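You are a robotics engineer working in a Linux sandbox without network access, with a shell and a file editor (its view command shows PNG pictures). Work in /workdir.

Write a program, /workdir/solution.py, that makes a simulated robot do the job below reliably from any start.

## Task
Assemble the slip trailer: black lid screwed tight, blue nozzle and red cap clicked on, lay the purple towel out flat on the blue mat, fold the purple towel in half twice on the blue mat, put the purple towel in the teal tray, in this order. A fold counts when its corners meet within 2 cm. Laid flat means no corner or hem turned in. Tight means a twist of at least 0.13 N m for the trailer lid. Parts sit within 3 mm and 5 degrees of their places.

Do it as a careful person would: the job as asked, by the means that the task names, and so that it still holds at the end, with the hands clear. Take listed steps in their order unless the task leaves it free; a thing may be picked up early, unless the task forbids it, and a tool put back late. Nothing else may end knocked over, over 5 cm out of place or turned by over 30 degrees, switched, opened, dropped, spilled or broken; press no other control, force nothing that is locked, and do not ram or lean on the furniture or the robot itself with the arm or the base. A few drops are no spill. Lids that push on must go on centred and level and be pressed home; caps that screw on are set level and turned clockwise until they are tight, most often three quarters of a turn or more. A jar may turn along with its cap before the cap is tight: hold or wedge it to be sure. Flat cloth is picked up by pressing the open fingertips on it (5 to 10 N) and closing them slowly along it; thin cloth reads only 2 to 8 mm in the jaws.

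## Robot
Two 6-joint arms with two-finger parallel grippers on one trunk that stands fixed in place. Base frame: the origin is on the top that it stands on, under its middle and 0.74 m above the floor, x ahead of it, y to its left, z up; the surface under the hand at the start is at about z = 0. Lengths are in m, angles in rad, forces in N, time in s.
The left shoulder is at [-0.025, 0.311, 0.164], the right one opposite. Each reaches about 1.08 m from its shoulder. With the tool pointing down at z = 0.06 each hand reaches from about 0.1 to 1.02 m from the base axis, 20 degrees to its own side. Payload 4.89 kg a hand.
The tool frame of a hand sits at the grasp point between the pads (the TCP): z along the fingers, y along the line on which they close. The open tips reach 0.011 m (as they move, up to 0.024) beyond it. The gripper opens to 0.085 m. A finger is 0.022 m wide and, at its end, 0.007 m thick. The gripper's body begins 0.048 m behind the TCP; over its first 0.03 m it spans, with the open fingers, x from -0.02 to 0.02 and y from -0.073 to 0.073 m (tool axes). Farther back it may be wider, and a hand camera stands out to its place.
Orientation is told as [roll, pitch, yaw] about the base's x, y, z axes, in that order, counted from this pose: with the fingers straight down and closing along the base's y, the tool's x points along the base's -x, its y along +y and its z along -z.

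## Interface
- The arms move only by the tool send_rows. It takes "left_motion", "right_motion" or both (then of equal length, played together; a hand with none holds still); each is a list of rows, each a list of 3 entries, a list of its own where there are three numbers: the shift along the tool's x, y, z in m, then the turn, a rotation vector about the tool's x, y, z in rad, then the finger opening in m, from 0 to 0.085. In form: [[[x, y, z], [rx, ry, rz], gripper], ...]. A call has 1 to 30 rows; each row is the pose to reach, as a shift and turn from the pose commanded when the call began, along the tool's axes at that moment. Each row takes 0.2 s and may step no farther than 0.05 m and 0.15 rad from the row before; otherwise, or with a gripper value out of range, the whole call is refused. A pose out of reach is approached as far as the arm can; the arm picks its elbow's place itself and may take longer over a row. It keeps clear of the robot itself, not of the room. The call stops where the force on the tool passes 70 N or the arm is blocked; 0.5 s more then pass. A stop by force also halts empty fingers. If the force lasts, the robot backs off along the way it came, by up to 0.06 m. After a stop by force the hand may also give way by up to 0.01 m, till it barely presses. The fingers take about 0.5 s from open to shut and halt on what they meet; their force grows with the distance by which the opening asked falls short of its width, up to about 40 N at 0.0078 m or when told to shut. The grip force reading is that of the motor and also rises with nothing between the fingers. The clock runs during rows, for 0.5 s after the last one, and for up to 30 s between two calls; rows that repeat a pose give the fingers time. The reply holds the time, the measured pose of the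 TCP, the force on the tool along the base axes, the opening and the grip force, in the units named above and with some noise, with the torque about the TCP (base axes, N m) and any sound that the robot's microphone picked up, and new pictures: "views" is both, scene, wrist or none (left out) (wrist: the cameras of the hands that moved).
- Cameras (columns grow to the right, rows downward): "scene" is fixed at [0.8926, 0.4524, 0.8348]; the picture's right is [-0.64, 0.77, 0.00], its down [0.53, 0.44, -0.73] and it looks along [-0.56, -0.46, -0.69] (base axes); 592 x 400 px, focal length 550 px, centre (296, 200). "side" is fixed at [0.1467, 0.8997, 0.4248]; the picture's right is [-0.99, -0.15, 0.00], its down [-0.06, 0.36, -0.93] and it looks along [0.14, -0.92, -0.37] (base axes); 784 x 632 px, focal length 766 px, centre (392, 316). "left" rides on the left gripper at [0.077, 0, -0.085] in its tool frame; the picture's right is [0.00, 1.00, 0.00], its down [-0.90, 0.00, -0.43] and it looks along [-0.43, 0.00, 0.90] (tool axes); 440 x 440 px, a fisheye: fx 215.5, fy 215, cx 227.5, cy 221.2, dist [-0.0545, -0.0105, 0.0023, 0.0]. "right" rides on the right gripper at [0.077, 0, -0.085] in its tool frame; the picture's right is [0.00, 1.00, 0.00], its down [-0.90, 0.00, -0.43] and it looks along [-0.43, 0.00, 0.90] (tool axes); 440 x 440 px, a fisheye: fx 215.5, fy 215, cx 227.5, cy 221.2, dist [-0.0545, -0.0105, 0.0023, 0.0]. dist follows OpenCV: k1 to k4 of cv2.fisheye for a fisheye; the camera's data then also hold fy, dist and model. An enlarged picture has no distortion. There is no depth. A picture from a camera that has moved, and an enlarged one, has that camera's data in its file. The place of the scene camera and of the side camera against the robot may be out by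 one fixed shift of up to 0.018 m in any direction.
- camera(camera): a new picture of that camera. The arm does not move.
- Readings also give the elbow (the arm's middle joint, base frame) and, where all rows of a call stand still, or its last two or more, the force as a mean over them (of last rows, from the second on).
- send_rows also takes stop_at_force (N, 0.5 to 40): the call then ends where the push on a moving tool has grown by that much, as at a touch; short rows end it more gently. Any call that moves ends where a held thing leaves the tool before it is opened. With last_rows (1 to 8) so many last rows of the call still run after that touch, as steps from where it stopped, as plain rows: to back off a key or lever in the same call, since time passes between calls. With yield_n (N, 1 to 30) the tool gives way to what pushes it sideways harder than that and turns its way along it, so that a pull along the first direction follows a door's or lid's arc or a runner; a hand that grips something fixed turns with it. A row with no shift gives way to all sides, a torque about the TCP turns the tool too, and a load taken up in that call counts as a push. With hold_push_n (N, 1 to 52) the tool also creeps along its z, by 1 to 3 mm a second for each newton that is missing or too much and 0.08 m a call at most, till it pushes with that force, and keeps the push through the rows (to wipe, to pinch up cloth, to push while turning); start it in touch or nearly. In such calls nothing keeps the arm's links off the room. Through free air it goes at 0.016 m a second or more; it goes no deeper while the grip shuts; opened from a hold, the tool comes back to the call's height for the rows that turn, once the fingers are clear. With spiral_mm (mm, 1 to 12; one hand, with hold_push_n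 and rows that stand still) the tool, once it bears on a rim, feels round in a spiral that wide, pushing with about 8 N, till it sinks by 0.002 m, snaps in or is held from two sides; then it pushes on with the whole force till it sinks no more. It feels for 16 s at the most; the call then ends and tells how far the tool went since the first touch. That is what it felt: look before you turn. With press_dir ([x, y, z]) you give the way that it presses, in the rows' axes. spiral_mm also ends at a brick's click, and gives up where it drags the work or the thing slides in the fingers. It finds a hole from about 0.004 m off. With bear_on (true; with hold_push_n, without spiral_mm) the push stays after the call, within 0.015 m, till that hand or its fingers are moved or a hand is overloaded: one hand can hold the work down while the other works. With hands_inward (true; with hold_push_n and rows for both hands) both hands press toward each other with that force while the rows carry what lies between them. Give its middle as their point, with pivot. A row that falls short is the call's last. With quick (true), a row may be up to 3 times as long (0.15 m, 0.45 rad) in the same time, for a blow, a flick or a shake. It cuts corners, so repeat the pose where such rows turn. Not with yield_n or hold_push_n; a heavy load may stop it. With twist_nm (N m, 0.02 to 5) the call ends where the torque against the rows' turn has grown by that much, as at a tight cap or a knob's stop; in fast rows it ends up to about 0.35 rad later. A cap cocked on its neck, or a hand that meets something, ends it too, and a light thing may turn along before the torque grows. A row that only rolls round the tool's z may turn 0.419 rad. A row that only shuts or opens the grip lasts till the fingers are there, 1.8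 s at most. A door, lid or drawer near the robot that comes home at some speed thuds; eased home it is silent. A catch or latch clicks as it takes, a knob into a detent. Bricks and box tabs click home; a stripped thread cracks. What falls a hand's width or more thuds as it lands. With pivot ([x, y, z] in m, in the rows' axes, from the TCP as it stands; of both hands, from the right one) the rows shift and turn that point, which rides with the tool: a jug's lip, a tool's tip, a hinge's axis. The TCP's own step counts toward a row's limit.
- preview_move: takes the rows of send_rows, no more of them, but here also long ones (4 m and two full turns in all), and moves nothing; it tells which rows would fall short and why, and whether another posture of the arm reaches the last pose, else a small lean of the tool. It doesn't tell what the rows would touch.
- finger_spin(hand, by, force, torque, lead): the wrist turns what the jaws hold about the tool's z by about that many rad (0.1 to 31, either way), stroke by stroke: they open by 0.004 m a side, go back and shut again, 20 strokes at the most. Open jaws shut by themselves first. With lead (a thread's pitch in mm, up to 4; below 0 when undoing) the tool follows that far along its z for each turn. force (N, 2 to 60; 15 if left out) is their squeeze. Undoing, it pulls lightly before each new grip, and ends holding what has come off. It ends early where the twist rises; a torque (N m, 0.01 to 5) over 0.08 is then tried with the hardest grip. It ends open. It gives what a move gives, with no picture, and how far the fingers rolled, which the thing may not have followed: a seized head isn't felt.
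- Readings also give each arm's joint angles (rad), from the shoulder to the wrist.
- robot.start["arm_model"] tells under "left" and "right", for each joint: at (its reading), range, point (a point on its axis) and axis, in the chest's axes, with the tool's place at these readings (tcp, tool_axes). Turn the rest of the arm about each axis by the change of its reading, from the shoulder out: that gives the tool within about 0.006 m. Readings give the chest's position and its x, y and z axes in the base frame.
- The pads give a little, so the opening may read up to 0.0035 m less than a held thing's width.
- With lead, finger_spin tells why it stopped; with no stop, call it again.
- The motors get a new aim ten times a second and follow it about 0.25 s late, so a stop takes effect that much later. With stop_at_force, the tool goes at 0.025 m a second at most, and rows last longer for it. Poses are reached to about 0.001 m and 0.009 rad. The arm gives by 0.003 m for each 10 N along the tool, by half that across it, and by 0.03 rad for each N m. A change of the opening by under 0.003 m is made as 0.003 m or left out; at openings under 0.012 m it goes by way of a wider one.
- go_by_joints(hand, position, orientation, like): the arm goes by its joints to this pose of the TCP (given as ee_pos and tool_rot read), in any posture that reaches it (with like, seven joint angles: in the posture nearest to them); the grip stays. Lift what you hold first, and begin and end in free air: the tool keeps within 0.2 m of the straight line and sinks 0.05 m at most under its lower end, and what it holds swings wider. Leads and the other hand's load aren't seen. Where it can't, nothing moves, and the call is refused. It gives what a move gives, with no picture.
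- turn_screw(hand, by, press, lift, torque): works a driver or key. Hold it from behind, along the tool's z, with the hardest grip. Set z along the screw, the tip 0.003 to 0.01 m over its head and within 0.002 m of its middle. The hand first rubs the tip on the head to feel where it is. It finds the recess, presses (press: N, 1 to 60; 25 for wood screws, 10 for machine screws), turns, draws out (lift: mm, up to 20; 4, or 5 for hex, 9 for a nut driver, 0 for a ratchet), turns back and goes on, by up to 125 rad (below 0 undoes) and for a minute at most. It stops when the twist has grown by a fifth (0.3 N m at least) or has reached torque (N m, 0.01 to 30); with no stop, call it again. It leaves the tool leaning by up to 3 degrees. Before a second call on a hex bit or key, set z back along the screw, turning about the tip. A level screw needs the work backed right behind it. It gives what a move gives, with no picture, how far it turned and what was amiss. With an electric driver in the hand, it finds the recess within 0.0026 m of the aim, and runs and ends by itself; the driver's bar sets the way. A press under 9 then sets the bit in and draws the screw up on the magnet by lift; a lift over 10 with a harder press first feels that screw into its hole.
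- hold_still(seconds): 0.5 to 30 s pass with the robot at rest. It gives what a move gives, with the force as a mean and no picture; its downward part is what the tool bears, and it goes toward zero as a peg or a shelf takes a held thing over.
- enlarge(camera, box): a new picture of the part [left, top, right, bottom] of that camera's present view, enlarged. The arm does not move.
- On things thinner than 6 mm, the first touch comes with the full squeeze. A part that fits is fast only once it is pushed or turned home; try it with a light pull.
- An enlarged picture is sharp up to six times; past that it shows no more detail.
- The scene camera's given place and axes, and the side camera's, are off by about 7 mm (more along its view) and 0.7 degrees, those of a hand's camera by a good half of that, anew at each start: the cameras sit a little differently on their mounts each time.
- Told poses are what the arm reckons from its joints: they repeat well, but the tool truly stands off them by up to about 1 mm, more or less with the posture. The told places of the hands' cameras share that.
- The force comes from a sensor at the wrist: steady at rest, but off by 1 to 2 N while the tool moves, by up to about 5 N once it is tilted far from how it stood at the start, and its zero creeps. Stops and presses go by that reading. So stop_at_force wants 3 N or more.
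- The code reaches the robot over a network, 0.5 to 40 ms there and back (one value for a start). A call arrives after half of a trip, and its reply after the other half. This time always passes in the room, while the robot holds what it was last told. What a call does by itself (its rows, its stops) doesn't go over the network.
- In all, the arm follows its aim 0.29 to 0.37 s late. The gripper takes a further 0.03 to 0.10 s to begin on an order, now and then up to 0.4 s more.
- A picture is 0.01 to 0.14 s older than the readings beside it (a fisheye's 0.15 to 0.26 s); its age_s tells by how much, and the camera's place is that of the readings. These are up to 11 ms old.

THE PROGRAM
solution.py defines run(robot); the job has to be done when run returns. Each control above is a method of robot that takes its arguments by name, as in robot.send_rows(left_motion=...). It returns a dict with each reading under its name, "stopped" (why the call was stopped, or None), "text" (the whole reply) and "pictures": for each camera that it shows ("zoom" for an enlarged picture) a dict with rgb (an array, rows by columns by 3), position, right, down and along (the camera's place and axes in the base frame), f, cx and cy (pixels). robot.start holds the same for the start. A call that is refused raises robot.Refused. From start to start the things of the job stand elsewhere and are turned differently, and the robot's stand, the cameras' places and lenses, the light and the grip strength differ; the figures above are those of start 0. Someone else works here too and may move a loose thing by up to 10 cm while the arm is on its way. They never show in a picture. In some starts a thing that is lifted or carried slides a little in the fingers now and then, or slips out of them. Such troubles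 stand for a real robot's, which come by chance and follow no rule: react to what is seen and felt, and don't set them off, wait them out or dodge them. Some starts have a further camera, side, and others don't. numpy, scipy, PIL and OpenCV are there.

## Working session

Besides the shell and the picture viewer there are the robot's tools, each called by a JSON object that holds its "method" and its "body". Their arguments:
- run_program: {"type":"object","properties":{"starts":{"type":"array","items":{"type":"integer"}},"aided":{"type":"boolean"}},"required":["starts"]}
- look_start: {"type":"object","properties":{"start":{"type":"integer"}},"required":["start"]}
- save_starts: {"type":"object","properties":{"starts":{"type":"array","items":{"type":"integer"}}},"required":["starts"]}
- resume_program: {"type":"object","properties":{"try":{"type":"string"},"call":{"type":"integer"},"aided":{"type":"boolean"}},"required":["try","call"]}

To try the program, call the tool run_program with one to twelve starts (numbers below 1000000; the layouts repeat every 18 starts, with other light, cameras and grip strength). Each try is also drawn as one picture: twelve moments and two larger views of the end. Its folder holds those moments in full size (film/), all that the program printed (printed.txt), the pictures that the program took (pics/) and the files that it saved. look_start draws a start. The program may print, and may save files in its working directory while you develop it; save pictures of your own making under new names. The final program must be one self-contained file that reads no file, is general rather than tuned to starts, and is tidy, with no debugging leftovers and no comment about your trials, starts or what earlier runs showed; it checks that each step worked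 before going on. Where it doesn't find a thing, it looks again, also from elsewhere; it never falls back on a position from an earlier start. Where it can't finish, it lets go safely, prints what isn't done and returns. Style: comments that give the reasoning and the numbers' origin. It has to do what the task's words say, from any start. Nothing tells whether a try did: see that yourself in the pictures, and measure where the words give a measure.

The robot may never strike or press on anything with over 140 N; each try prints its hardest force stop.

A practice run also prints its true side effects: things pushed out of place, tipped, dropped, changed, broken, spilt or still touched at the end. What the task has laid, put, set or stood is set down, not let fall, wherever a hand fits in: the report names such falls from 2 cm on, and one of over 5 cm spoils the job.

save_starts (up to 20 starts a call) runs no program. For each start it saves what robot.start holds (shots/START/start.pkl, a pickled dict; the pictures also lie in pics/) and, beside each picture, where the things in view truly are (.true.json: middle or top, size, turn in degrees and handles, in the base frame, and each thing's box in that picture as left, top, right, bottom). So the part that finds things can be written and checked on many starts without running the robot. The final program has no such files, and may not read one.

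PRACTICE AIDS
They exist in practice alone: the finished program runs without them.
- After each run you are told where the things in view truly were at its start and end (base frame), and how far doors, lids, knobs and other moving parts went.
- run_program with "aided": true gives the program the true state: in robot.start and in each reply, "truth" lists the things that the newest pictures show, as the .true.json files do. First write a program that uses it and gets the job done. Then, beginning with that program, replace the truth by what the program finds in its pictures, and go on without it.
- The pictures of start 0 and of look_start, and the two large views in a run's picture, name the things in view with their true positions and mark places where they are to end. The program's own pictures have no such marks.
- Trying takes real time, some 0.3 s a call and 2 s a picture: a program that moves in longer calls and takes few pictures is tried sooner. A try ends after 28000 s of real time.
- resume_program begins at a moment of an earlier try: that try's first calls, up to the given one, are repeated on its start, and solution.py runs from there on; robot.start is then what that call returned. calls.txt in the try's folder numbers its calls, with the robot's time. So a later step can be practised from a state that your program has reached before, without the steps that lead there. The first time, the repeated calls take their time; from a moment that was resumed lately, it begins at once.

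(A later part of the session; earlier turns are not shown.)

View /workdir/v/m.png

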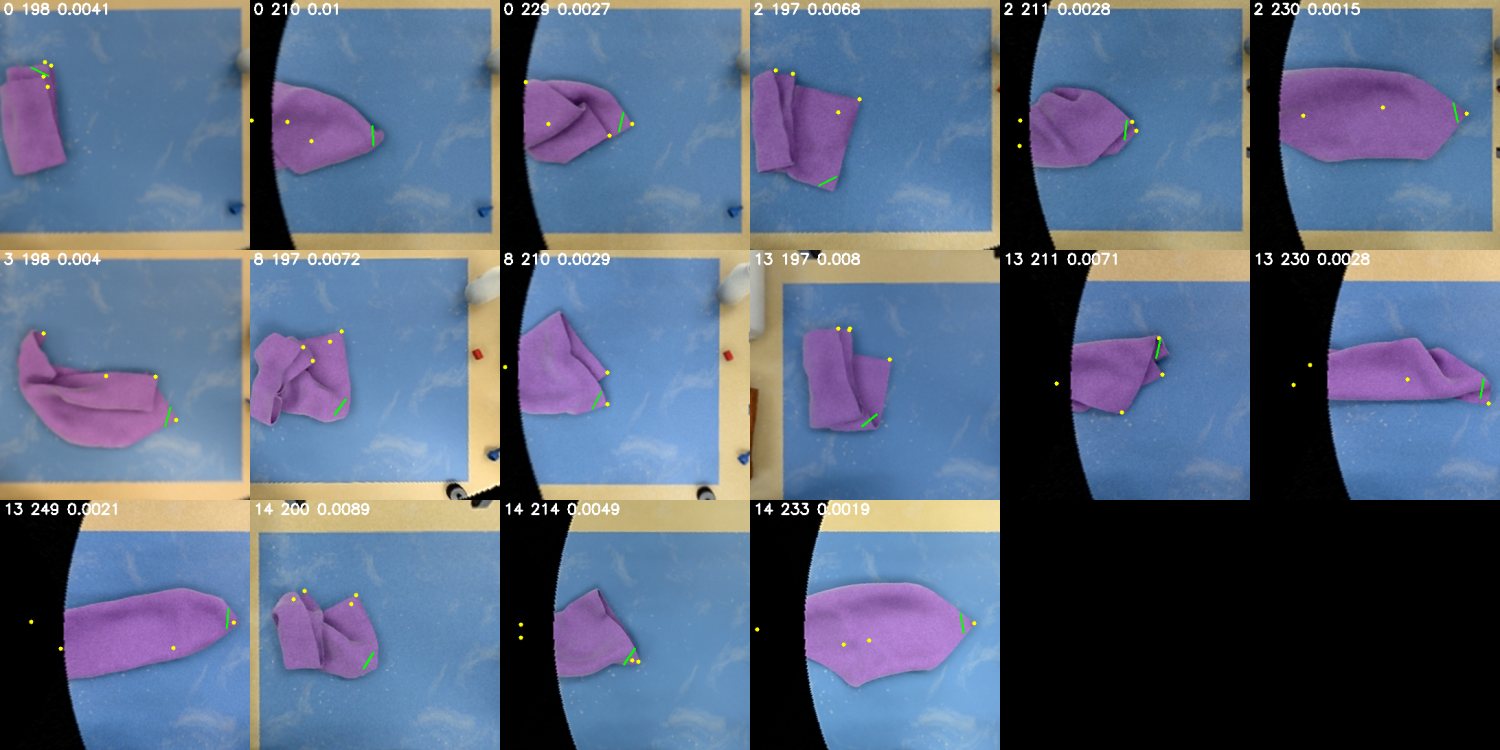

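```bash
cd /workdir && ls && cat b.sh && wc -l fin/*.py && cat fin/h_cloth.py
```

```text
__pycache__
an_cyc.py
an_f1.py
an_flat.py
an_flip.py
b.sh
exp
fin
fin_ctx8
last.sh
layouts.py
lg.sh
lib.py
mont.py
off.py
pics
q.sh
runs
shots
solution.py
src
start0
sum.sh
topmap.py
v
#!/bin/bash
# b.sh EXPFILE ['JSON variants']: library + dev harness + experiment -> solution.py
cd /workdir; cat fin/[a-y]_*.py fin/dev.py $1 > solution.py; cat fin/[a-y]_*.py fin/dev.py > lib.py; rm -rf exp/claimed; mkdir exp/claimed; echo "${2:-[0]}" > exp/queue.json; python3 -m py_compile solution.py; date
  108 fin/a_geometry.py
  224 fin/b_arms.py
  187 fin/c_views.py
  137 fin/d_shapes.py
   52 fin/dev.py
  190 fin/e_table.py
  249 fin/f_parts.py
  261 fin/g_trailer.py
  228 fin/h_cloth.py
  228 fin/i_towel.py
   29 fin/y_survey.py
 1893 total
# ---------------------------------------------------------------------------------------------
# Seeing and holding the towel
# ---------------------------------------------------------------------------------------------

TOWEL_LENGTH, TOWEL_WIDTH, LAYER = 0.395, 0.276, 0.006  # measured in pictures of it lying flat
DIAGONAL = math.hypot(TOWEL_LENGTH, TOWEL_WIDTH)
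CLOTH_PUSH = 10  # N; with less the pads slide over a corner instead of gathering it
TIPS = fingertip(0.008)


class Outline:
    """The towel's outline, as points in order."""

    def __init__(self, points):
        self.points = flat(points)
        moments = cv2.moments(points[:, :2].astype(np.float32))
        self.area = moments["m00"]
        self.centre = vec(moments["m10"], moments["m01"], 0) / self.area

    def hems(self, score, length):
        """The point that scores highest, and the directions in which the outline leaves it."""
        tip = self.points[np.argmax(score)]
        ring = np.roll(self.points, -np.argmax(score), axis=0) - tip
        ring = ring[norm(ring) > length]
        return tip, unit(ring[0]), unit(ring[-1])

    def tip(self, score):
        """The point that scores highest, and the direction in which the cloth points there."""
        tip, first, second = self.hems(score, 0.035)
        return tip, -unit(first + second)

    def farthest_from(self, point):
        return self.tip(norm(self.points - flat(point)))

    def corners(self):
        """Near right, near left, far left, far right: where lines through the four sides meet."""
        box = Rectangle.around(self.points)
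        ahead = toward((box.yaw + math.pi / 4) % (math.pi / 2) - math.pi / 4)
        lines = []
        for outward in (-left_of(ahead), -ahead, left_of(ahead), ahead):
            out, along = ((self.points - box.centre) @ axis for axis in (outward, left_of(outward)))
            side = self.points[(out > 0) & (abs(along) < 0.75 * along.max())]
            dx, dy, x, y = cv2.fitLine(side[:, :2].astype(np.float32) * 1000, cv2.DIST_HUBER, 0, 0.01, 0.001)[:, 0]
            lines.append(np.cross(vec(x / 1000, y / 1000, 1), vec(dx, dy, 0)))
        crossing = np.cross(lines, np.roll(lines, -1, axis=0))
        return flat(crossing / crossing[:, 2:])

    @property
    def sides(self):
        """The lengths of the near, left, far and right side."""
        return norm(np.roll(self.corners, -1, axis=0) - self.corners)

    @property
    def blunt(self):
        """For each corner, how far the cloth stays short of it."""
        return norm(self.points - self.corners[:, None]).min(axis=1)


def tips_of(pose):
    return pose.p + TIPS * pose.R[:, 2]


def with_tips_at(point, R):
    return Pose(point - TIPS * R[:, 2], R)


class Pinch(namedtuple("Pinch", "outer outward yaw gap roll layers", defaults=(0.04, 0.0, 0))):
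    """A way to take cloth. One fingertip comes down at `outer`, the other `gap` further inward; a
    `roll` lowers the outer one. With `layers`, the inner finger stays while the outer one sweeps
    that many hems up to it. Without, both gather a ridge midway."""

    def pose(self, height):
        R = leaning(self.outward, self.roll) @ down(self.yaw)
        middle = flat(self.outer) + self.gap / 2 * self.inward + height * UP
        return Pose(middle - fingertip(self.gap) * R[:, 2], R)

    @property
    def inward(self):
        return leaning(self.outward, self.roll) @ -self.outward

    def closing(self, pose):
        gaps = (self.gap, self.gap, *np.arange(self.gap - 0.007, 0.0119, -0.007), 0, 0)
        creep = self.inward / 2 if self.layers else 0 * X
        return [(Pose(pose.p + creep * (self.gap - max(gap, 0.004 * self.layers)), pose.R), gap)
                for gap in gaps]


def ridge_at(point, yaw, gap=0.04):
    """The pinch that raises a ridge at this point, running along `yaw`."""
    across = left_of(toward(yaw))
    return Pinch(point + gap / 2 * across, across, yaw, gap)


class Cloth:
    """Both hands' work with the towel."""

    def __init__(self, table):
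        self.table, self.arms, self.eyes = table, table.arms, table.eyes

    @property
    def origin(self):
        """The mat's middle, or as near it as leaves the left hand room in front of its base."""
        return vec(max(self.table.mat.x, 0.4), min(self.table.mat.y, 0.145), 0)

    def outline(self, view, height=LAYER / 2):
        for pixels in patches(cleaned(is_towel(view), 1), 300):
            outline = Outline(view.on_level(pixels, height))
            if self.table.holds(outline.centre) and outline.area > 0.008:
                return outline
        raise Trouble("the towel is not to be seen")

    def park(self, *hands):
        for hand in hands:
            self.arms.travel(hand, PARKED[hand], OPEN)

    def hover(self, hand, point, height, yaw=0.0):
        """Bring the hand's camera `height` straight above `point`."""
        R = down(yaw)
        self.arms.travel(hand, Pose(flat(point) + height * UP - R @ CAMERA_PLACE, R), OPEN)

    def look(self, hand, point, height, layers=1):
        self.hover(hand, point, height)
        return self.outline(self.eyes.wide(hand), LAYER * (layers - 0.5))

    def corner_view(self, hand, corner, height):
        """An enlarged picture of a corner that lies this high, and the outline in it."""
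        view = self.eyes.close(hand, flat(corner) + height * UP, 0.055)
        for pixels in patches(cleaned(is_towel(view), 2), 3000):
            return view, Outline(view.on_level(pixels, height))
        raise Trouble("a corner of the towel is not where it should be")

    def reach(self, hand, corner, height, *directions):
        """The corner of the box, with these axes, that just holds all layers at this corner."""
        points = self.corner_view(hand, corner, height)[1].points
        near = points[norm(points - corner) <= max(0.035, norm(points - corner).min())]
        return sum(direction * (near @ direction).max() for direction in directions)

    def pinch(self, pinches, top=0.015):
        """Take the cloth, whose upper side lies under `top`."""
        arms = self.arms
        for hand, pinch in pinches.items():
            arms.travel(hand, pinch.pose(0.08 + top), pinch.gap)
        arms.move({hand: pinch.pose(top) for hand, pinch in pinches.items()}, seconds=1.2)
        for hand, pinch in pinches.items():
            arms.settle(hand, pinch.pose(top), 0.001)
            arms.touch(hand, top + 0.01)
        for group in [pinches] if all(pinch.layers for pinch in pinches.values()) else pinches:
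            hands = group if group is pinches else [group]
            closing = {hand: pinches[hand].closing(arms.pose(hand)) for hand in hands}
            if arms.send(closing, hold_push_n=CLOTH_PUSH):
                arms.grip(hands, 0, 0)  # a stop halts the fingers
        say('PINCH', [(arms.gap(hand), arms.reply[hand + '_finger_force']) for hand in pinches])
        self.check(pinches)

    def check(self, hands):
        """Shut on nothing, the fingers read under 1 mm; on one layer they read 4 mm."""
        for hand in hands:
            if self.arms.gap(hand) < 0.002:
                raise Trouble(f"the {hand} hand has no hold of the towel")

    def sweep(self, ways, seconds):
        self.arms.follow(ways, seconds=seconds)
        self.check(ways)

    def carry(self, goals, seconds=1.2):
        """At 0.13 m and 0.45 rad a second on average, which hardly sets the towel swinging."""
        starts = {hand: self.arms.pose(hand) for hand in goals}
        for hand, goal in goals.items():
            seconds = max(seconds, norm(goal.p - starts[hand].p) / 0.13,
                          norm(turn_between(starts[hand].R, goal.R)) / 0.45)
        self.sweep({hand: between(starts[hand], goal) for hand, goal in goals.items()}, seconds)

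    def swing(self, hand, goal):
        """As carry(), but for one hand, and the way round that the wrist's joints allow."""
        way = round_the_base(hand, self.arms.pose(hand), goal)
        steps = list(itertools.pairwise(map(way, np.linspace(0, 1, 9))))
        self.sweep({hand: way}, max(1.2, sum(norm(b.p - a.p) for a, b in steps) / 0.13,
                                    sum(norm(turn_between(a.R, b.R)) for a, b in steps) / 0.45))

    def to_height(self, hands, height, offset=np.zeros(3), seconds=1.2):
        poses = {hand: self.arms.pose(hand) for hand in hands}
        self.carry({hand: Pose(flat(pose.p) + offset + height * UP, pose.R)
                    for hand, pose in poses.items()}, seconds)

    def lay(self, hands, run, height, rolls=None, seconds=5.6, brush=0.3):
        """Lay the hanging cloth down behind the hands as they move by `run` and sink to `height`.

        They sink late, so that the free end brushes the table and trails instead of tucking under.
        `rolls` bend the held end the other way while the free end lands: two layers that bend
        only one way slide 10 mm along each other."""
        starts = {hand: self.arms.pose(hand) for hand in hands}

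        def leaned(hand, offset, share):
            R = leaning(unit(run), share * rolls[hand]) if rolls else np.eye(3)
            return with_tips_at(tips_of(starts[hand]) + offset, R @ starts[hand].R)

        def laying(hand, s):
            sunk = min(1.0, s / 0.9)
            drop = (tips_of(starts[hand])[2] - height) * (brush * sunk + (1 - brush) * sunk**2.2)
            return leaned(hand, s * run - drop * UP, 1 - smooth((s - 0.54) / 0.46))

        if rolls:
            self.sweep({hand: functools.partial(leaned, hand, 0) for hand in hands}, max(rolls.values()) / 0.4)
            say('GAPS', [self.arms.gap(hand) for hand in hands])
        self.sweep({hand: functools.partial(laying, hand) for hand in hands}, seconds)

    def release(self, hands):
        self.arms.grip(hands, 0.04, 0.04)
        self.arms.shift(hands, 0.15 * UP)

    def let_go(self):
        """After a mishap: put down what the hands still hold, and take them clear."""
        arms, mat = self.arms, self.table.mat
        arms.wait()
        holding = [hand for hand in HANDS if 0.002 < arms.gap(hand) < 0.02]
        self.park(*(hand for hand in HANDS if hand not in holding))
        for hand in holding:
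            with contextlib.suppress(Trouble):
                pose = arms.pose(hand)
                upright = down(heading(-pose.R[:, 0]))
                if mat.outside(pose.p) > 0 and pose.p[2] > 0.2:
                    self.carry({hand: Pose(self.origin + vec(0, -0.1, pose.p[2]), upright)})
                self.carry({hand: Pose(flat(arms.pose(hand).p) + 0.05 * UP, upright)})
            self.release([hand])
            self.park(hand)
```

```bash
cd /workdir && cat fin/i_towel.py
```

```text
# ---------------------------------------------------------------------------------------------
# Laying the towel out, folding it, and putting it in the tray
# ---------------------------------------------------------------------------------------------

class Towel(Cloth):
    # -- laying it out --

    def find(self):
        """The towel's outline: on the mat, or else wherever a search turns it up."""
        with contextlib.suppress(Trouble):
            return self.look(LEFT, self.table.mat.centre, 0.4)
        self.park(LEFT)
        for view in self.table.search_views():
            with contextlib.suppress(Trouble):
                return self.outline(view)
        raise Trouble("the towel is nowhere to be seen")

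    def fetch(self, point):
        """Bring the towel back to the mat, and return where it was let go. Hanging by its middle
        it clears the trailer."""
        self.park(LEFT)
        heap = self.look(RIGHT, point, 0.3, layers=3)
        self.pinch({RIGHT: ridge_at(heap.centre, 0.0, V.get('fg', 0.04))}, top=0.05)
        self.to_height([RIGHT], 0.53)
        self.swing(RIGHT, Pose(self.origin + vec(-0.03, -0.15, 0.53), down()))
        self.to_height([RIGHT], 0.37)
        self.lay([RIGHT], vec(0.03, 0.33, 0), 0.03, seconds=4, brush=0.5)
        self.release([RIGHT])
        self.park(RIGHT)
        return self.origin + 0.18 * Y

    def trail(self, tip, pointing):
        """Hang the towel from the left hand by this tip and draw it out over the mat. Return the
        tip that then trails behind, and where it points."""
        arms, origin = self.arms, self.origin
        spot, high = tip - 0.02 * pointing, origin + vec(-0.06, 0.03, 0.52)
        self.pinch({LEFT: ridge_at(spot, reachable_yaw(LEFT, spot, heading(pointing)))}, top=0.04)
        self.swing(LEFT, upright_at(LEFT, high, arm_joints(LEFT, arms.pose(LEFT))[5]))
        self.swing(LEFT, Pose(origin + vec(0, -0.15, 0.52), down(math.pi / 2)))
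        self.to_height([LEFT], 0.47)
        start = arms.pose(LEFT)
        self.sweep({LEFT: lambda s: Pose(start.p + vec(0, 0.39 * s, -0.36 * s**1.2), start.R)}, 4)
        arms.travel(RIGHT, Pose(origin + vec(0, -0.16, 0.25), down(-math.pi / 2)), 0.04)
        return self.outline(self.eyes.wide(RIGHT)).farthest_from(arms.pose(LEFT).p)

    def take_diagonal(self):
        """Get two opposite corners into the hands.

        Whatever point the towel hangs by, its lowest point is a corner. If that lies a whole
        diagonal away, the hand has a corner too; if not, it starts anew with the one found."""
        heap = self.find()
        if self.table.mat.outside(heap.centre) > -0.05:
            head = self.fetch(heap.centre)
            tip, pointing = self.find().farthest_from(head)
        else:
            offsets = heap.points - heap.centre  # far left is where the left hand gets at it best
            tip, pointing = heap.tip(norm(offsets) + 0.3 * offsets @ toward(0.5))
        for _ in range(4):
            say('TIP', tip, pointing)
            tip, pointing = self.trail(tip, pointing)
            span = norm(tip - tips_of(self.arms.pose(LEFT)))
            say('TRAIL', tip, pointing, span)
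            if span > DIAGONAL - 0.058:
                return self.pinch({RIGHT: ridge_at(tip - 0.022 * pointing, heading(pointing))})
            self.to_height([LEFT], 0.04, 0.03 * Y)
            self.release([LEFT])
            self.park(RIGHT)
        raise Trouble("no corner of the towel was found")

    def take_long_side(self):
        """Laid down by its diagonal, the towel shows its two other corners as peaks. The right
        hand changes over to the one that shares a long side with the left hand's corner."""
        arms, origin = self.arms, self.origin
        self.carry({LEFT: Pose(origin + vec(0.17, 0.22, 0.3), down(math.pi / 2)),
                    RIGHT: Pose(origin + vec(0.17, -0.215, 0.3), down(-math.pi / 2))})
        self.to_height(HANDS, 0.235)
        self.to_height(HANDS, 0.035, -0.24 * X, seconds=3)
        held = flat(arms.pose(LEFT).p) + 0.02 * Y
        self.release([RIGHT])
        arms.travel(RIGHT, Pose(origin + vec(0.05, -0.08, 0.25), down(-0.5)))
        outline = self.outline(self.eyes.wide(RIGHT), LAYER)
        expected = held + TOWEL_LENGTH / DIAGONAL * vec(TOWEL_WIDTH, -TOWEL_LENGTH, 0)
        near = norm(outline.points - expected) < 0.08
        if not near.any():
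            raise Trouble("the towel shows no third corner")
        peak, _ = outline.tip(np.where(near, outline.points @ toward(-0.2), -1))
        hem = unit(peak - held)
        say('PEAK', peak, expected, norm(peak - held))
        self.pinch({RIGHT: Pinch(peak - 0.014 * hem - 0.006 * left_of(hem), left_of(hem), heading(hem), layers=1)})

    def lay_out(self):
        self.park(RIGHT)
        self.take_diagonal()
        self.take_long_side()
        middle = vec(self.table.mat.x - 0.125, self.origin[1] + 0.01, 0.34)
        self.carry({LEFT: Pose(middle + 0.176 * Y + 0.012 * X, down(math.pi / 4)),
                    RIGHT: Pose(middle - 0.176 * Y, down(-math.pi / 2))})
        self.to_height(HANDS, 0.29)
        self.lay(HANDS, 0.3 * X, 0.022, brush=0.45)
        self.release(HANDS)
        return self.check_flat()

    def spread(self, hand, point, pointing):
        """A hard pinch can leave a corner rolled up like a cone. Fingers that open on it undo that."""
        arms, across = self.arms, left_of(pointing)
        above = Pinch(point + 0.012 * across, across, heading(pointing), 0.024).pose(0.03)
        arms.travel(hand, above, 0.024)
        arms.settle(hand, above, 0.001)
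        arms.touch(hand, 0.04)
        arms.send({hand: [(arms.pose(hand), gap) for gap in (0.024, 0.024, *np.arange(0.03, 0.061, 0.006), 0.06)]},
                  hold_push_n=8)
        arms.shift([hand], 0.1 * UP, seconds=1.2)

    def check_flat(self):
        for depth in (0.022, 0.04, 0.03, 0.055, None):
            self.park(RIGHT)
            outline = self.look(LEFT, vec(self.table.mat.x + 0.06, self.origin[1], 0), 0.38)
            angles, tips = [], []
            for corner in outline.corners:
                view, near = self.corner_view(LEFT, corner, LAYER / 2)
                outward = unit(corner - outline.centre)
                tip, first, second = near.hems(near.points @ outward, 0.02)
                angles.append(math.degrees(math.acos(first @ second)))
                tips.append((flat(view.on_level(view.project(tip + LAYER / 2 * UP), 0.025)), -unit(first + second)))
            say('ANGLES', np.round(angles), outline.blunt)
            worst = int(np.argmin(angles))
            if angles[worst] > 62 or depth is None:
                break
            hand = LEFT if worst in (1, 2) else RIGHT
            self.park(LEFT if hand == RIGHT else RIGHT)
            tip, pointing = tips[worst]
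            self.spread(hand, tip - depth * pointing, pointing)
        if min(angles) <= 62 or max(angles) > 115 or outline.area < 0.098:
            raise Trouble("the towel does not lie flat")
        return outline

    # -- folding --

    def fold_first(self, outline):
        """Lift the towel by both ends of its short middle line, so that it folds itself as it
        hangs, and lay it down again toward the right."""
        near, far = (outline.corners[k:k + 2].mean(axis=0) for k in (0, 2))
        along, mat = unit(far - near), self.table.mat
        inset, yaw = V.get('inset', 14) * 1e-3, heading(along) + V.get('twist', 0)
        self.pinch({LEFT: ridge_at(near + inset * along, yaw), RIGHT: ridge_at(far - inset * along, yaw)})
        self.to_height(HANDS, 0.235)
        # Where both arms reach it at ease, and where it is on the mat after either fold.
        place = vec(mat.x - 0.033, np.clip(mat.y - 0.06, -0.03, 0.11), 0)
        half = (norm(far - near) / 2 - inset + V.get('taut', 0) * 5e-4) * X
        self.carry({RIGHT: Pose(place + vec(0, 0.16, 0.225) + half, down()),
                    LEFT: Pose(place + vec(0, 0.16, 0.225) - half, down())})
        self.lay(HANDS, -0.26 * Y, 0.011, dict.fromkeys(HANDS, V.get('kroll', 1.0)))
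        self.release(HANDS)
        self.park(RIGHT)
        return self.look(LEFT, place + 0.03 * Y, 0.33, layers=2)

    def fold_second(self, outline):
        """Take both layers at the near end with both hands and turn them over onto the far end."""
        arms, (crease, corner, far, _) = self.arms, outline.corners
        ahead, hem = unit(far - corner), unit(crease - corner)
        self.hover(LEFT, corner + 0.04 * ahead, 0.26, -math.pi / 2)
        corner = self.reach(LEFT, corner, LAYER, -ahead, left_of(ahead))
        far = self.reach(LEFT, far, LAYER, ahead, left_of(ahead))
        say('REACH', corner, far)
        ahead = unit(far - corner)
        across = -left_of(ahead)
        spots = {LEFT: corner + 0.025 * across, RIGHT: outline.corners[1] + 0.172 * hem}
        self.pinch({hand: Pinch(spots[hand] - V.get('out', 4) * 1e-3 * ahead, -ahead, heading(side * across), 0.056, 0.12, 2)
                    for hand, side in ((LEFT, 1), (RIGHT, -1))}, top=0.026)

        def turning(hand, start, s):
            foot = flat(tips_of(start))
            span = V.get('aim', 231) * 1e-3 - (foot + spots[hand] - 2 * corner) @ ahead
            place = (foot + ahead * span * (1 - math.cos(math.pi * s)) / 2
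                     + UP * (0.006 + 0.032 * s + 0.42 * span * math.sin(math.pi * s)))
            return with_tips_at(place, leaning(ahead, (0.12 + V.get('froll', 0.9)) * s) @ start.R)

        say('FLIP', [(tips_of(arms.pose(hand)) - corner) @ ahead for hand in HANDS], ahead)
        self.sweep({hand: functools.partial(turning, hand, arms.pose(hand)) for hand in HANDS}, 6)
        arms.send({hand: [(raised(arms.pose(hand), 0.006), 0.03)] * 2 for hand in HANDS})
        arms.shift(HANDS, 0.07 * ahead + 0.03 * UP, seconds=2)
        arms.shift(HANDS, 0.1 * UP)
        self.park(RIGHT)
        return self.look(LEFT, far + 0.06 * across - 0.04 * ahead, 0.26, layers=4)

    # -- into the tray --

    def find_tray(self, view):
        if not self.table.note_tray(view):
            if not any(map(self.table.note_tray, self.table.search_views())):
                raise Trouble("the tray is nowhere to be seen")

    def put_in_tray(self, outline):
        """Hung by the short side where its four hems lie, the layers cannot slide on each other."""
        arms, table = self.arms, self.table
        _, near, far, crease = outline.corners
        outward, length = left_of(unit(far - near)), norm(far - crease)
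        self.park(LEFT)
        spot = far - V.get('cpos', 57) * 1e-3 * unit(far - near)
        closing = turn(V.get('ctwist', 0) * UP) @ outward
        self.pinch({RIGHT: Pinch(spot + 0.007 * outward, closing, heading(closing) - math.pi / 2, V.get('g', 0.072), V.get('roll', 0.4), 4)}, top=0.03)
        start = arms.pose(RIGHT)
        length -= (spot - tips_of(start)) @ outward
        self.sweep({RIGHT: lambda s: Pose(start.p - outward * (length - 0.03) * s
                                          + UP * (length + 0.02) * math.sin(s * math.pi / 2), start.R)}, 3)
        say('LIFTED', arms.gap(RIGHT), arms.reply['right_finger_force'])
        high = length + table.trailer_top + 0.06
        self.to_height([RIGHT], high + TIPS)

        def over_tray(height):
            axis = toward(table.tray.yaw)
            place = table.tray.corner(-1, 0) + 0.021 * axis - (0.069 - V.get('cpos', 57) * 1e-3) * left_of(axis)
            return with_tips_at(place + height * UP, turn((table.tray.yaw - heading(closing)) * UP) @ start.R)

        self.sweep({RIGHT: round_the_base(RIGHT, arms.pose(RIGHT), over_tray(high))}, 6)
        table.note_tray(self.eyes.wide(RIGHT))
        self.carry({RIGHT: over_tray(high)})
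        self.carry({RIGHT: over_tray(length + 0.04)})
        axis = toward(table.tray.yaw)
        self.lay([RIGHT], (length + 0.008) * axis, 0.04, seconds=4.4, brush=0.4)
        # The finger that lies on the towel stays where it is.
        pose = arms.pose(RIGHT)
        opening = leaning(axis, V.get('roll', 0.4)) @ axis
        arms.send({RIGHT: [(Pose(pose.p + opening * (gap - 0.02) / 2, pose.R), gap) for gap in (0.035, 0.05, 0.065, 0.08, 0.08)]})
        arms.shift([RIGHT], 0.12 * UP + 0.03 * axis)
        return self.look(RIGHT, table.tray.centre + 0.06 * axis, 0.3, layers=4)
```

```bash
cd /workdir && cat exp/cyc.py && cat an_cyc.py && cat fin/dev.py
```

```text
V={}
import random
def corner_views(W,hand,c,ahead,yaw):
    for off in (-0.012*ahead,0.04*ahead+0.03*left_of(ahead)):
        W.hover(hand,c+off,0.25,yaw); W.eyes.close(hand,flat(c)-0.015*(ahead+left_of(ahead))+0.02*UP,0.05)
def ol(o): return dict(c=o.corners[:,:2].round(4).tolist(),sides=o.sides.round(4).tolist(),blunt=o.blunt.round(4).tolist(),area=round(o.area,4))
def run(robot):
    r=Spy(robot); a=Arms(r); e=Eyes(a); T=Table(a,e); W=Towel(T); plan=claim(); rng=random.Random(os.getpid()*7919+time.time()); out=open('res.txt','w')
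    survey(T); say('SURVEY',T.mat,T.tray,{s.name:p.centre for s,p in T.parts.items()},e.mount); T.trailer_top=0.124
    for cycle in range(plan['n']):
        V.clear(); V.update({k:rng.choice(v) for k,v in plan['vary'].items()}); R=dict(cycle=cycle,V=dict(V),n0=r.n,t0=a.reply['time']); say('CYCLE',cycle,V)
        def note(tag,o):
            C,t=rel(r,tag); R[tag]=dict(C=C.tolist(),open=t['lies_open'],top=t['top_z'],n=r.n,t=a.reply['time'],o=ol(o))
        try:
            r.tag='flat'; o=W.lay_out(); note('flat',o)
            r.tag='f1'; o=W.fold_first(o); note('f1',o)
            if plan.get('upto')!='f1':
                r.tag='f2'; o=W.fold_second(o); note('f2',o); r.tag='f2c'; corner_views(W,LEFT,o.corners[2],X,0)
                r.tag='tray'; o=W.put_in_tray(o); note('tray',o); R['yaw']=T.tray.yaw-math.pi/2
                r.tag='trc'; corner_views(W,RIGHT,o.corners[3],toward(T.tray.yaw-math.pi/2),0)
        except Trouble as t:
            R['err']='%s@%d %s'%(r.tag,r.n,t); say('TROUBLE',t)
            try: W.let_go()
            except Exception: print(traceback.format_exc()[-400:]); break
        except Exception: print(traceback.format_exc()[-400:]); break
        finally: print(json.dumps(R),file=out,flush=True)
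import sys,glob,json,re,ast,numpy as np
def rows(*runs):
    out=[]
    for run in runs:
      for d in sorted(glob.glob(f'/workdir/runs/{run}_start*'),key=lambda s:int(s.split('start')[-1])):
        try: Rs=[json.loads(l) for l in open(d+'/res.txt')]
        except OSError: continue
        logs=open(d+'/log.txt').read().split('CYCLE ')[1:]
        for R,L in zip(Rs,logs):
            R['run']=d.split('/')[-1]; R['start']=int(d.split('start')[-1]); R['log']=L; R['trails']=L.count('TRAIL')
            g=re.findall(r'GAPS (\[.*\])',L); R['gaps']=ast.literal_eval(g[0]) if g else None
            g=re.findall(r'LIFTED ([\d.]+)',L); R['lift']=float(g[0]) if g else None
            if 'flat' in R:
                F=np.array(R['flat']['C']); O=np.array(R['flat']['o']['c']); i=[int(np.argmin(np.linalg.norm(F[:,:2]-c,axis=1))) for c in O]; R['idx']=i
                T=F[i]; al=(T[2:].mean(0)-T[:2].mean(0))[:2]; al/=np.linalg.norm(al); R['skew']=500*((T[1]-T[0])[:2]@al+(T[2]-T[3])[:2]@al)
                D,C,B,A=i
                if 'f1' in R:
                    G=1e3*np.array(R['f1']['C']); R['far']=(G[B]-G[A])[:2]; R['near']=(G[C]-G[D])[:2]; R['s']=(R['far'][0]+R['near'][0])/2
                for tag,yaw in (('f2',0),('tray',R.get('yaw',0))):
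                    if tag in R:
                        G=1e3*np.array(R[tag]['C'])[:,:2]; M=np.array([[np.cos(yaw),np.sin(yaw)],[-np.sin(yaw),np.cos(yaw)]])
                        R[tag+'r']=(G[[B,C,D]]-G[A])@M.T; R[tag+'x']=np.linalg.norm(G[:,None]-G[None],axis=-1).max()
            out.append(R)
    return out
f=lambda a:','.join('%d'%round(x) for x in np.ravel(a))
def reg(Rs,y,keys,name):
    Rs=[R for R in Rs if y(R) is not None]
    if len(Rs)<len(keys)+3: return
    get=lambda R,k:R['V'][k] if k in R['V'] else R[k]
    Xm=np.array([[get(R,k) for k in keys] for R in Rs],float); mu=Xm.mean(0); Xm=np.column_stack([np.ones(len(Rs)),Xm-mu]); Y=np.array([y(R) for R in Rs]); w=np.ones(len(Y))
    for _ in range(20):
        b=np.linalg.lstsq(Xm*w[:,None],Y*w,rcond=None)[0]; r=Y-Xm@b; sd=1.48*np.median(abs(r))+.3; w=1/np.sqrt(1+(r/(2*sd))**2)
    se=sd*np.sqrt(np.diag(np.linalg.pinv(Xm.T@Xm)))
    print(name,'n',len(Y),'mean %.1f sd %.1f |'%(b[0],sd),' '.join('%s %.2f±%.2f'%(k,x,e) for k,x,e in zip(keys,b[1:],se[1:])))
if __name__=='__main__':
    for R in rows(*sys.argv[1:]):
        s='%2d.%d %s t%d'%(R['start'],R['cycle'],','.join(str(v) for v in R['V'].values()),R['trails'])
        if 'flat' in R: s+=' i%s o%.2f k%d'%(''.join(map(str,R['idx'])),R['flat']['open'],R['skew'])
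        if 'f1' in R: s+=' |g%s s%d ov%s'%(f(np.array(R['gaps'] or [0])*1e4),round(R['s']),f([R['near'][1],R['far'][1]]))
        for t in('f2','tray'):
            if t in R: s+=' |%s/%s=%.0f'%(f(R[t+'r'][:,0]),f(R[t+'r'][:,1]),R[t+'x'])
        if R['lift']: s+=' L%d'%(R['lift']*1e4)
        print(s.replace('0.','.') if 0 else s,R.get('err',''))
# ---- development harness (not part of the final program) ----
import pickle, os, json, re, time, traceback
np.set_printoptions(precision=4, suppress=True, linewidth=200)
_LOG=None
def say(*a):
    global _LOG
    _LOG=_LOG or open('log.txt','w'); print(*a,file=_LOG,flush=True)
class Spy:
    def __init__(s,r): s.r=r; s.start=r.start; s.Refused=r.Refused; s.n=0; s.truth={t['name']:t for t in r.start.get('truth',[])}; s.tag=''; s.last=r.start; s.keep=True
    def __getattr__(s,name):
        def f(**kw):
            s.n+=1
            try: o=getattr(s.r,name)(**kw)
            except s.Refused as e: say(s.n,name,'REFUSED',e); raise
            for t in o.get('truth',[]) or []: s.truth[t['name']]=t
            opts={k:(v if not k.endswith('_motion') else len(v)) for k,v in kw.items()}
            if name in('camera','enlarge'):
                pic=next(iter(o['pictures'].values())); say(s.n,name,opts,s.tag)
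                if s.keep: os.makedirs('d',exist_ok=True); pickle.dump(dict(pic=pic,cam=kw['camera'],tag=s.tag,truth=dict(s.truth),seen=[t['name'] for t in o.get('truth',[]) or []],last={k:v for k,v in s.last.items() if k not in('pictures','text','arm_model')}),open('d/%03d.pkl'%s.n,'wb'))
            elif name=='preview_move': say(s.n,'preview',o['text'][:200].replace('\n',' '))
            else:
                s.last=o
                for h in [h for h in HANDS if h+'_motion' in kw] or ([kw['hand']] if 'hand' in kw else []):
                    say(s.n,h[0],'t',o['time'],o[h+'_ee_pos'],o[h+'_tool_rot'],'F',o[h+'_contact_force'],'T',o[h+'_torque'],'gap',o[h+'_finger_gap'],o[h+'_finger_force'],{k:v for k,v in opts.items() if not k.endswith('_motion')} or '')
                x=[l[:260] for l in o['text'].split('\n') if not re.match(r'(left_|right_|chest|time|left joints|right joints)',l)]
                if x: say('    >>',x)
            return o
        return f
def claim():
    Q=json.load(open('/workdir/exp/queue.json'))
    for k,v in enumerate(Q):
        try: os.mkdir('/workdir/exp/claimed/%d'%k)
        except OSError: continue
        print('VARIANT',v); return v
    print('VARIANT last',Q[-1]); return Q[-1]
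def restore(T,run):
    l=[l for l in open('/workdir/runs/%s/log.txt'%run) if l.startswith('SURVEY')][0].replace('np.float64','')
    T.mat,T.tray=[Rectangle(*[float(x) for x in re.findall(r'=\(?(-?[\d.e-]+)',m)]) for m in re.findall(r'Rectangle\((.*?width=\(?[\d.]+)',l)]
    for h in HANDS: T.eyes.mount[h]=np.array([float(x) for x in re.search(r"'%s': array\(\[([^\]]*)\]"%h,l).group(1).split(',')])
    T.trailer_top=0.124
def rel(r,tag):
    t=r.truth['purple towel']; C=np.array(t['own_corners'])
    say('TRUTH',tag,C.tolist(),t['lies_open'],t['top_z']); return C,t
def show(o): say('OUTLINE',o.corners.round(4).tolist(),o.sides,o.blunt,round(o.area,4))
def stack(r,tag,yaw=0.0):
    C,t=rel(r,tag); D=C[:,None]-C[None]; R=turn(-yaw*UP)
    print(tag,r.n,' '.join(n+str(np.round(1e3*R@(C[i]-C[3])).astype(int).tolist()).replace(' ','') for n,i in (('B',2),('C',1),('D',0))),'xy %.1f'%(1e3*norm(D[...,:2]).max()),'top',t['top_z'])
def side_view(W,point,radius=0.09,frm=Y,dist=0.16,hand=LEFT,lean=0.75):
    """hand camera low, looking at point from direction frm"""
    a=W.arms; R=leaning(frm,lean)@down(heading(-frm))
    R=leaning(frm,lean)@down(heading(-frm)); p=Pose(flat(point)+dist*frm+0.05*UP-R@CAMERA_PLACE,R)
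    p=at_least(p,0.05); a.travel(hand,p,OPEN,0.15); return W.eyes.close(hand,point,radius)
```

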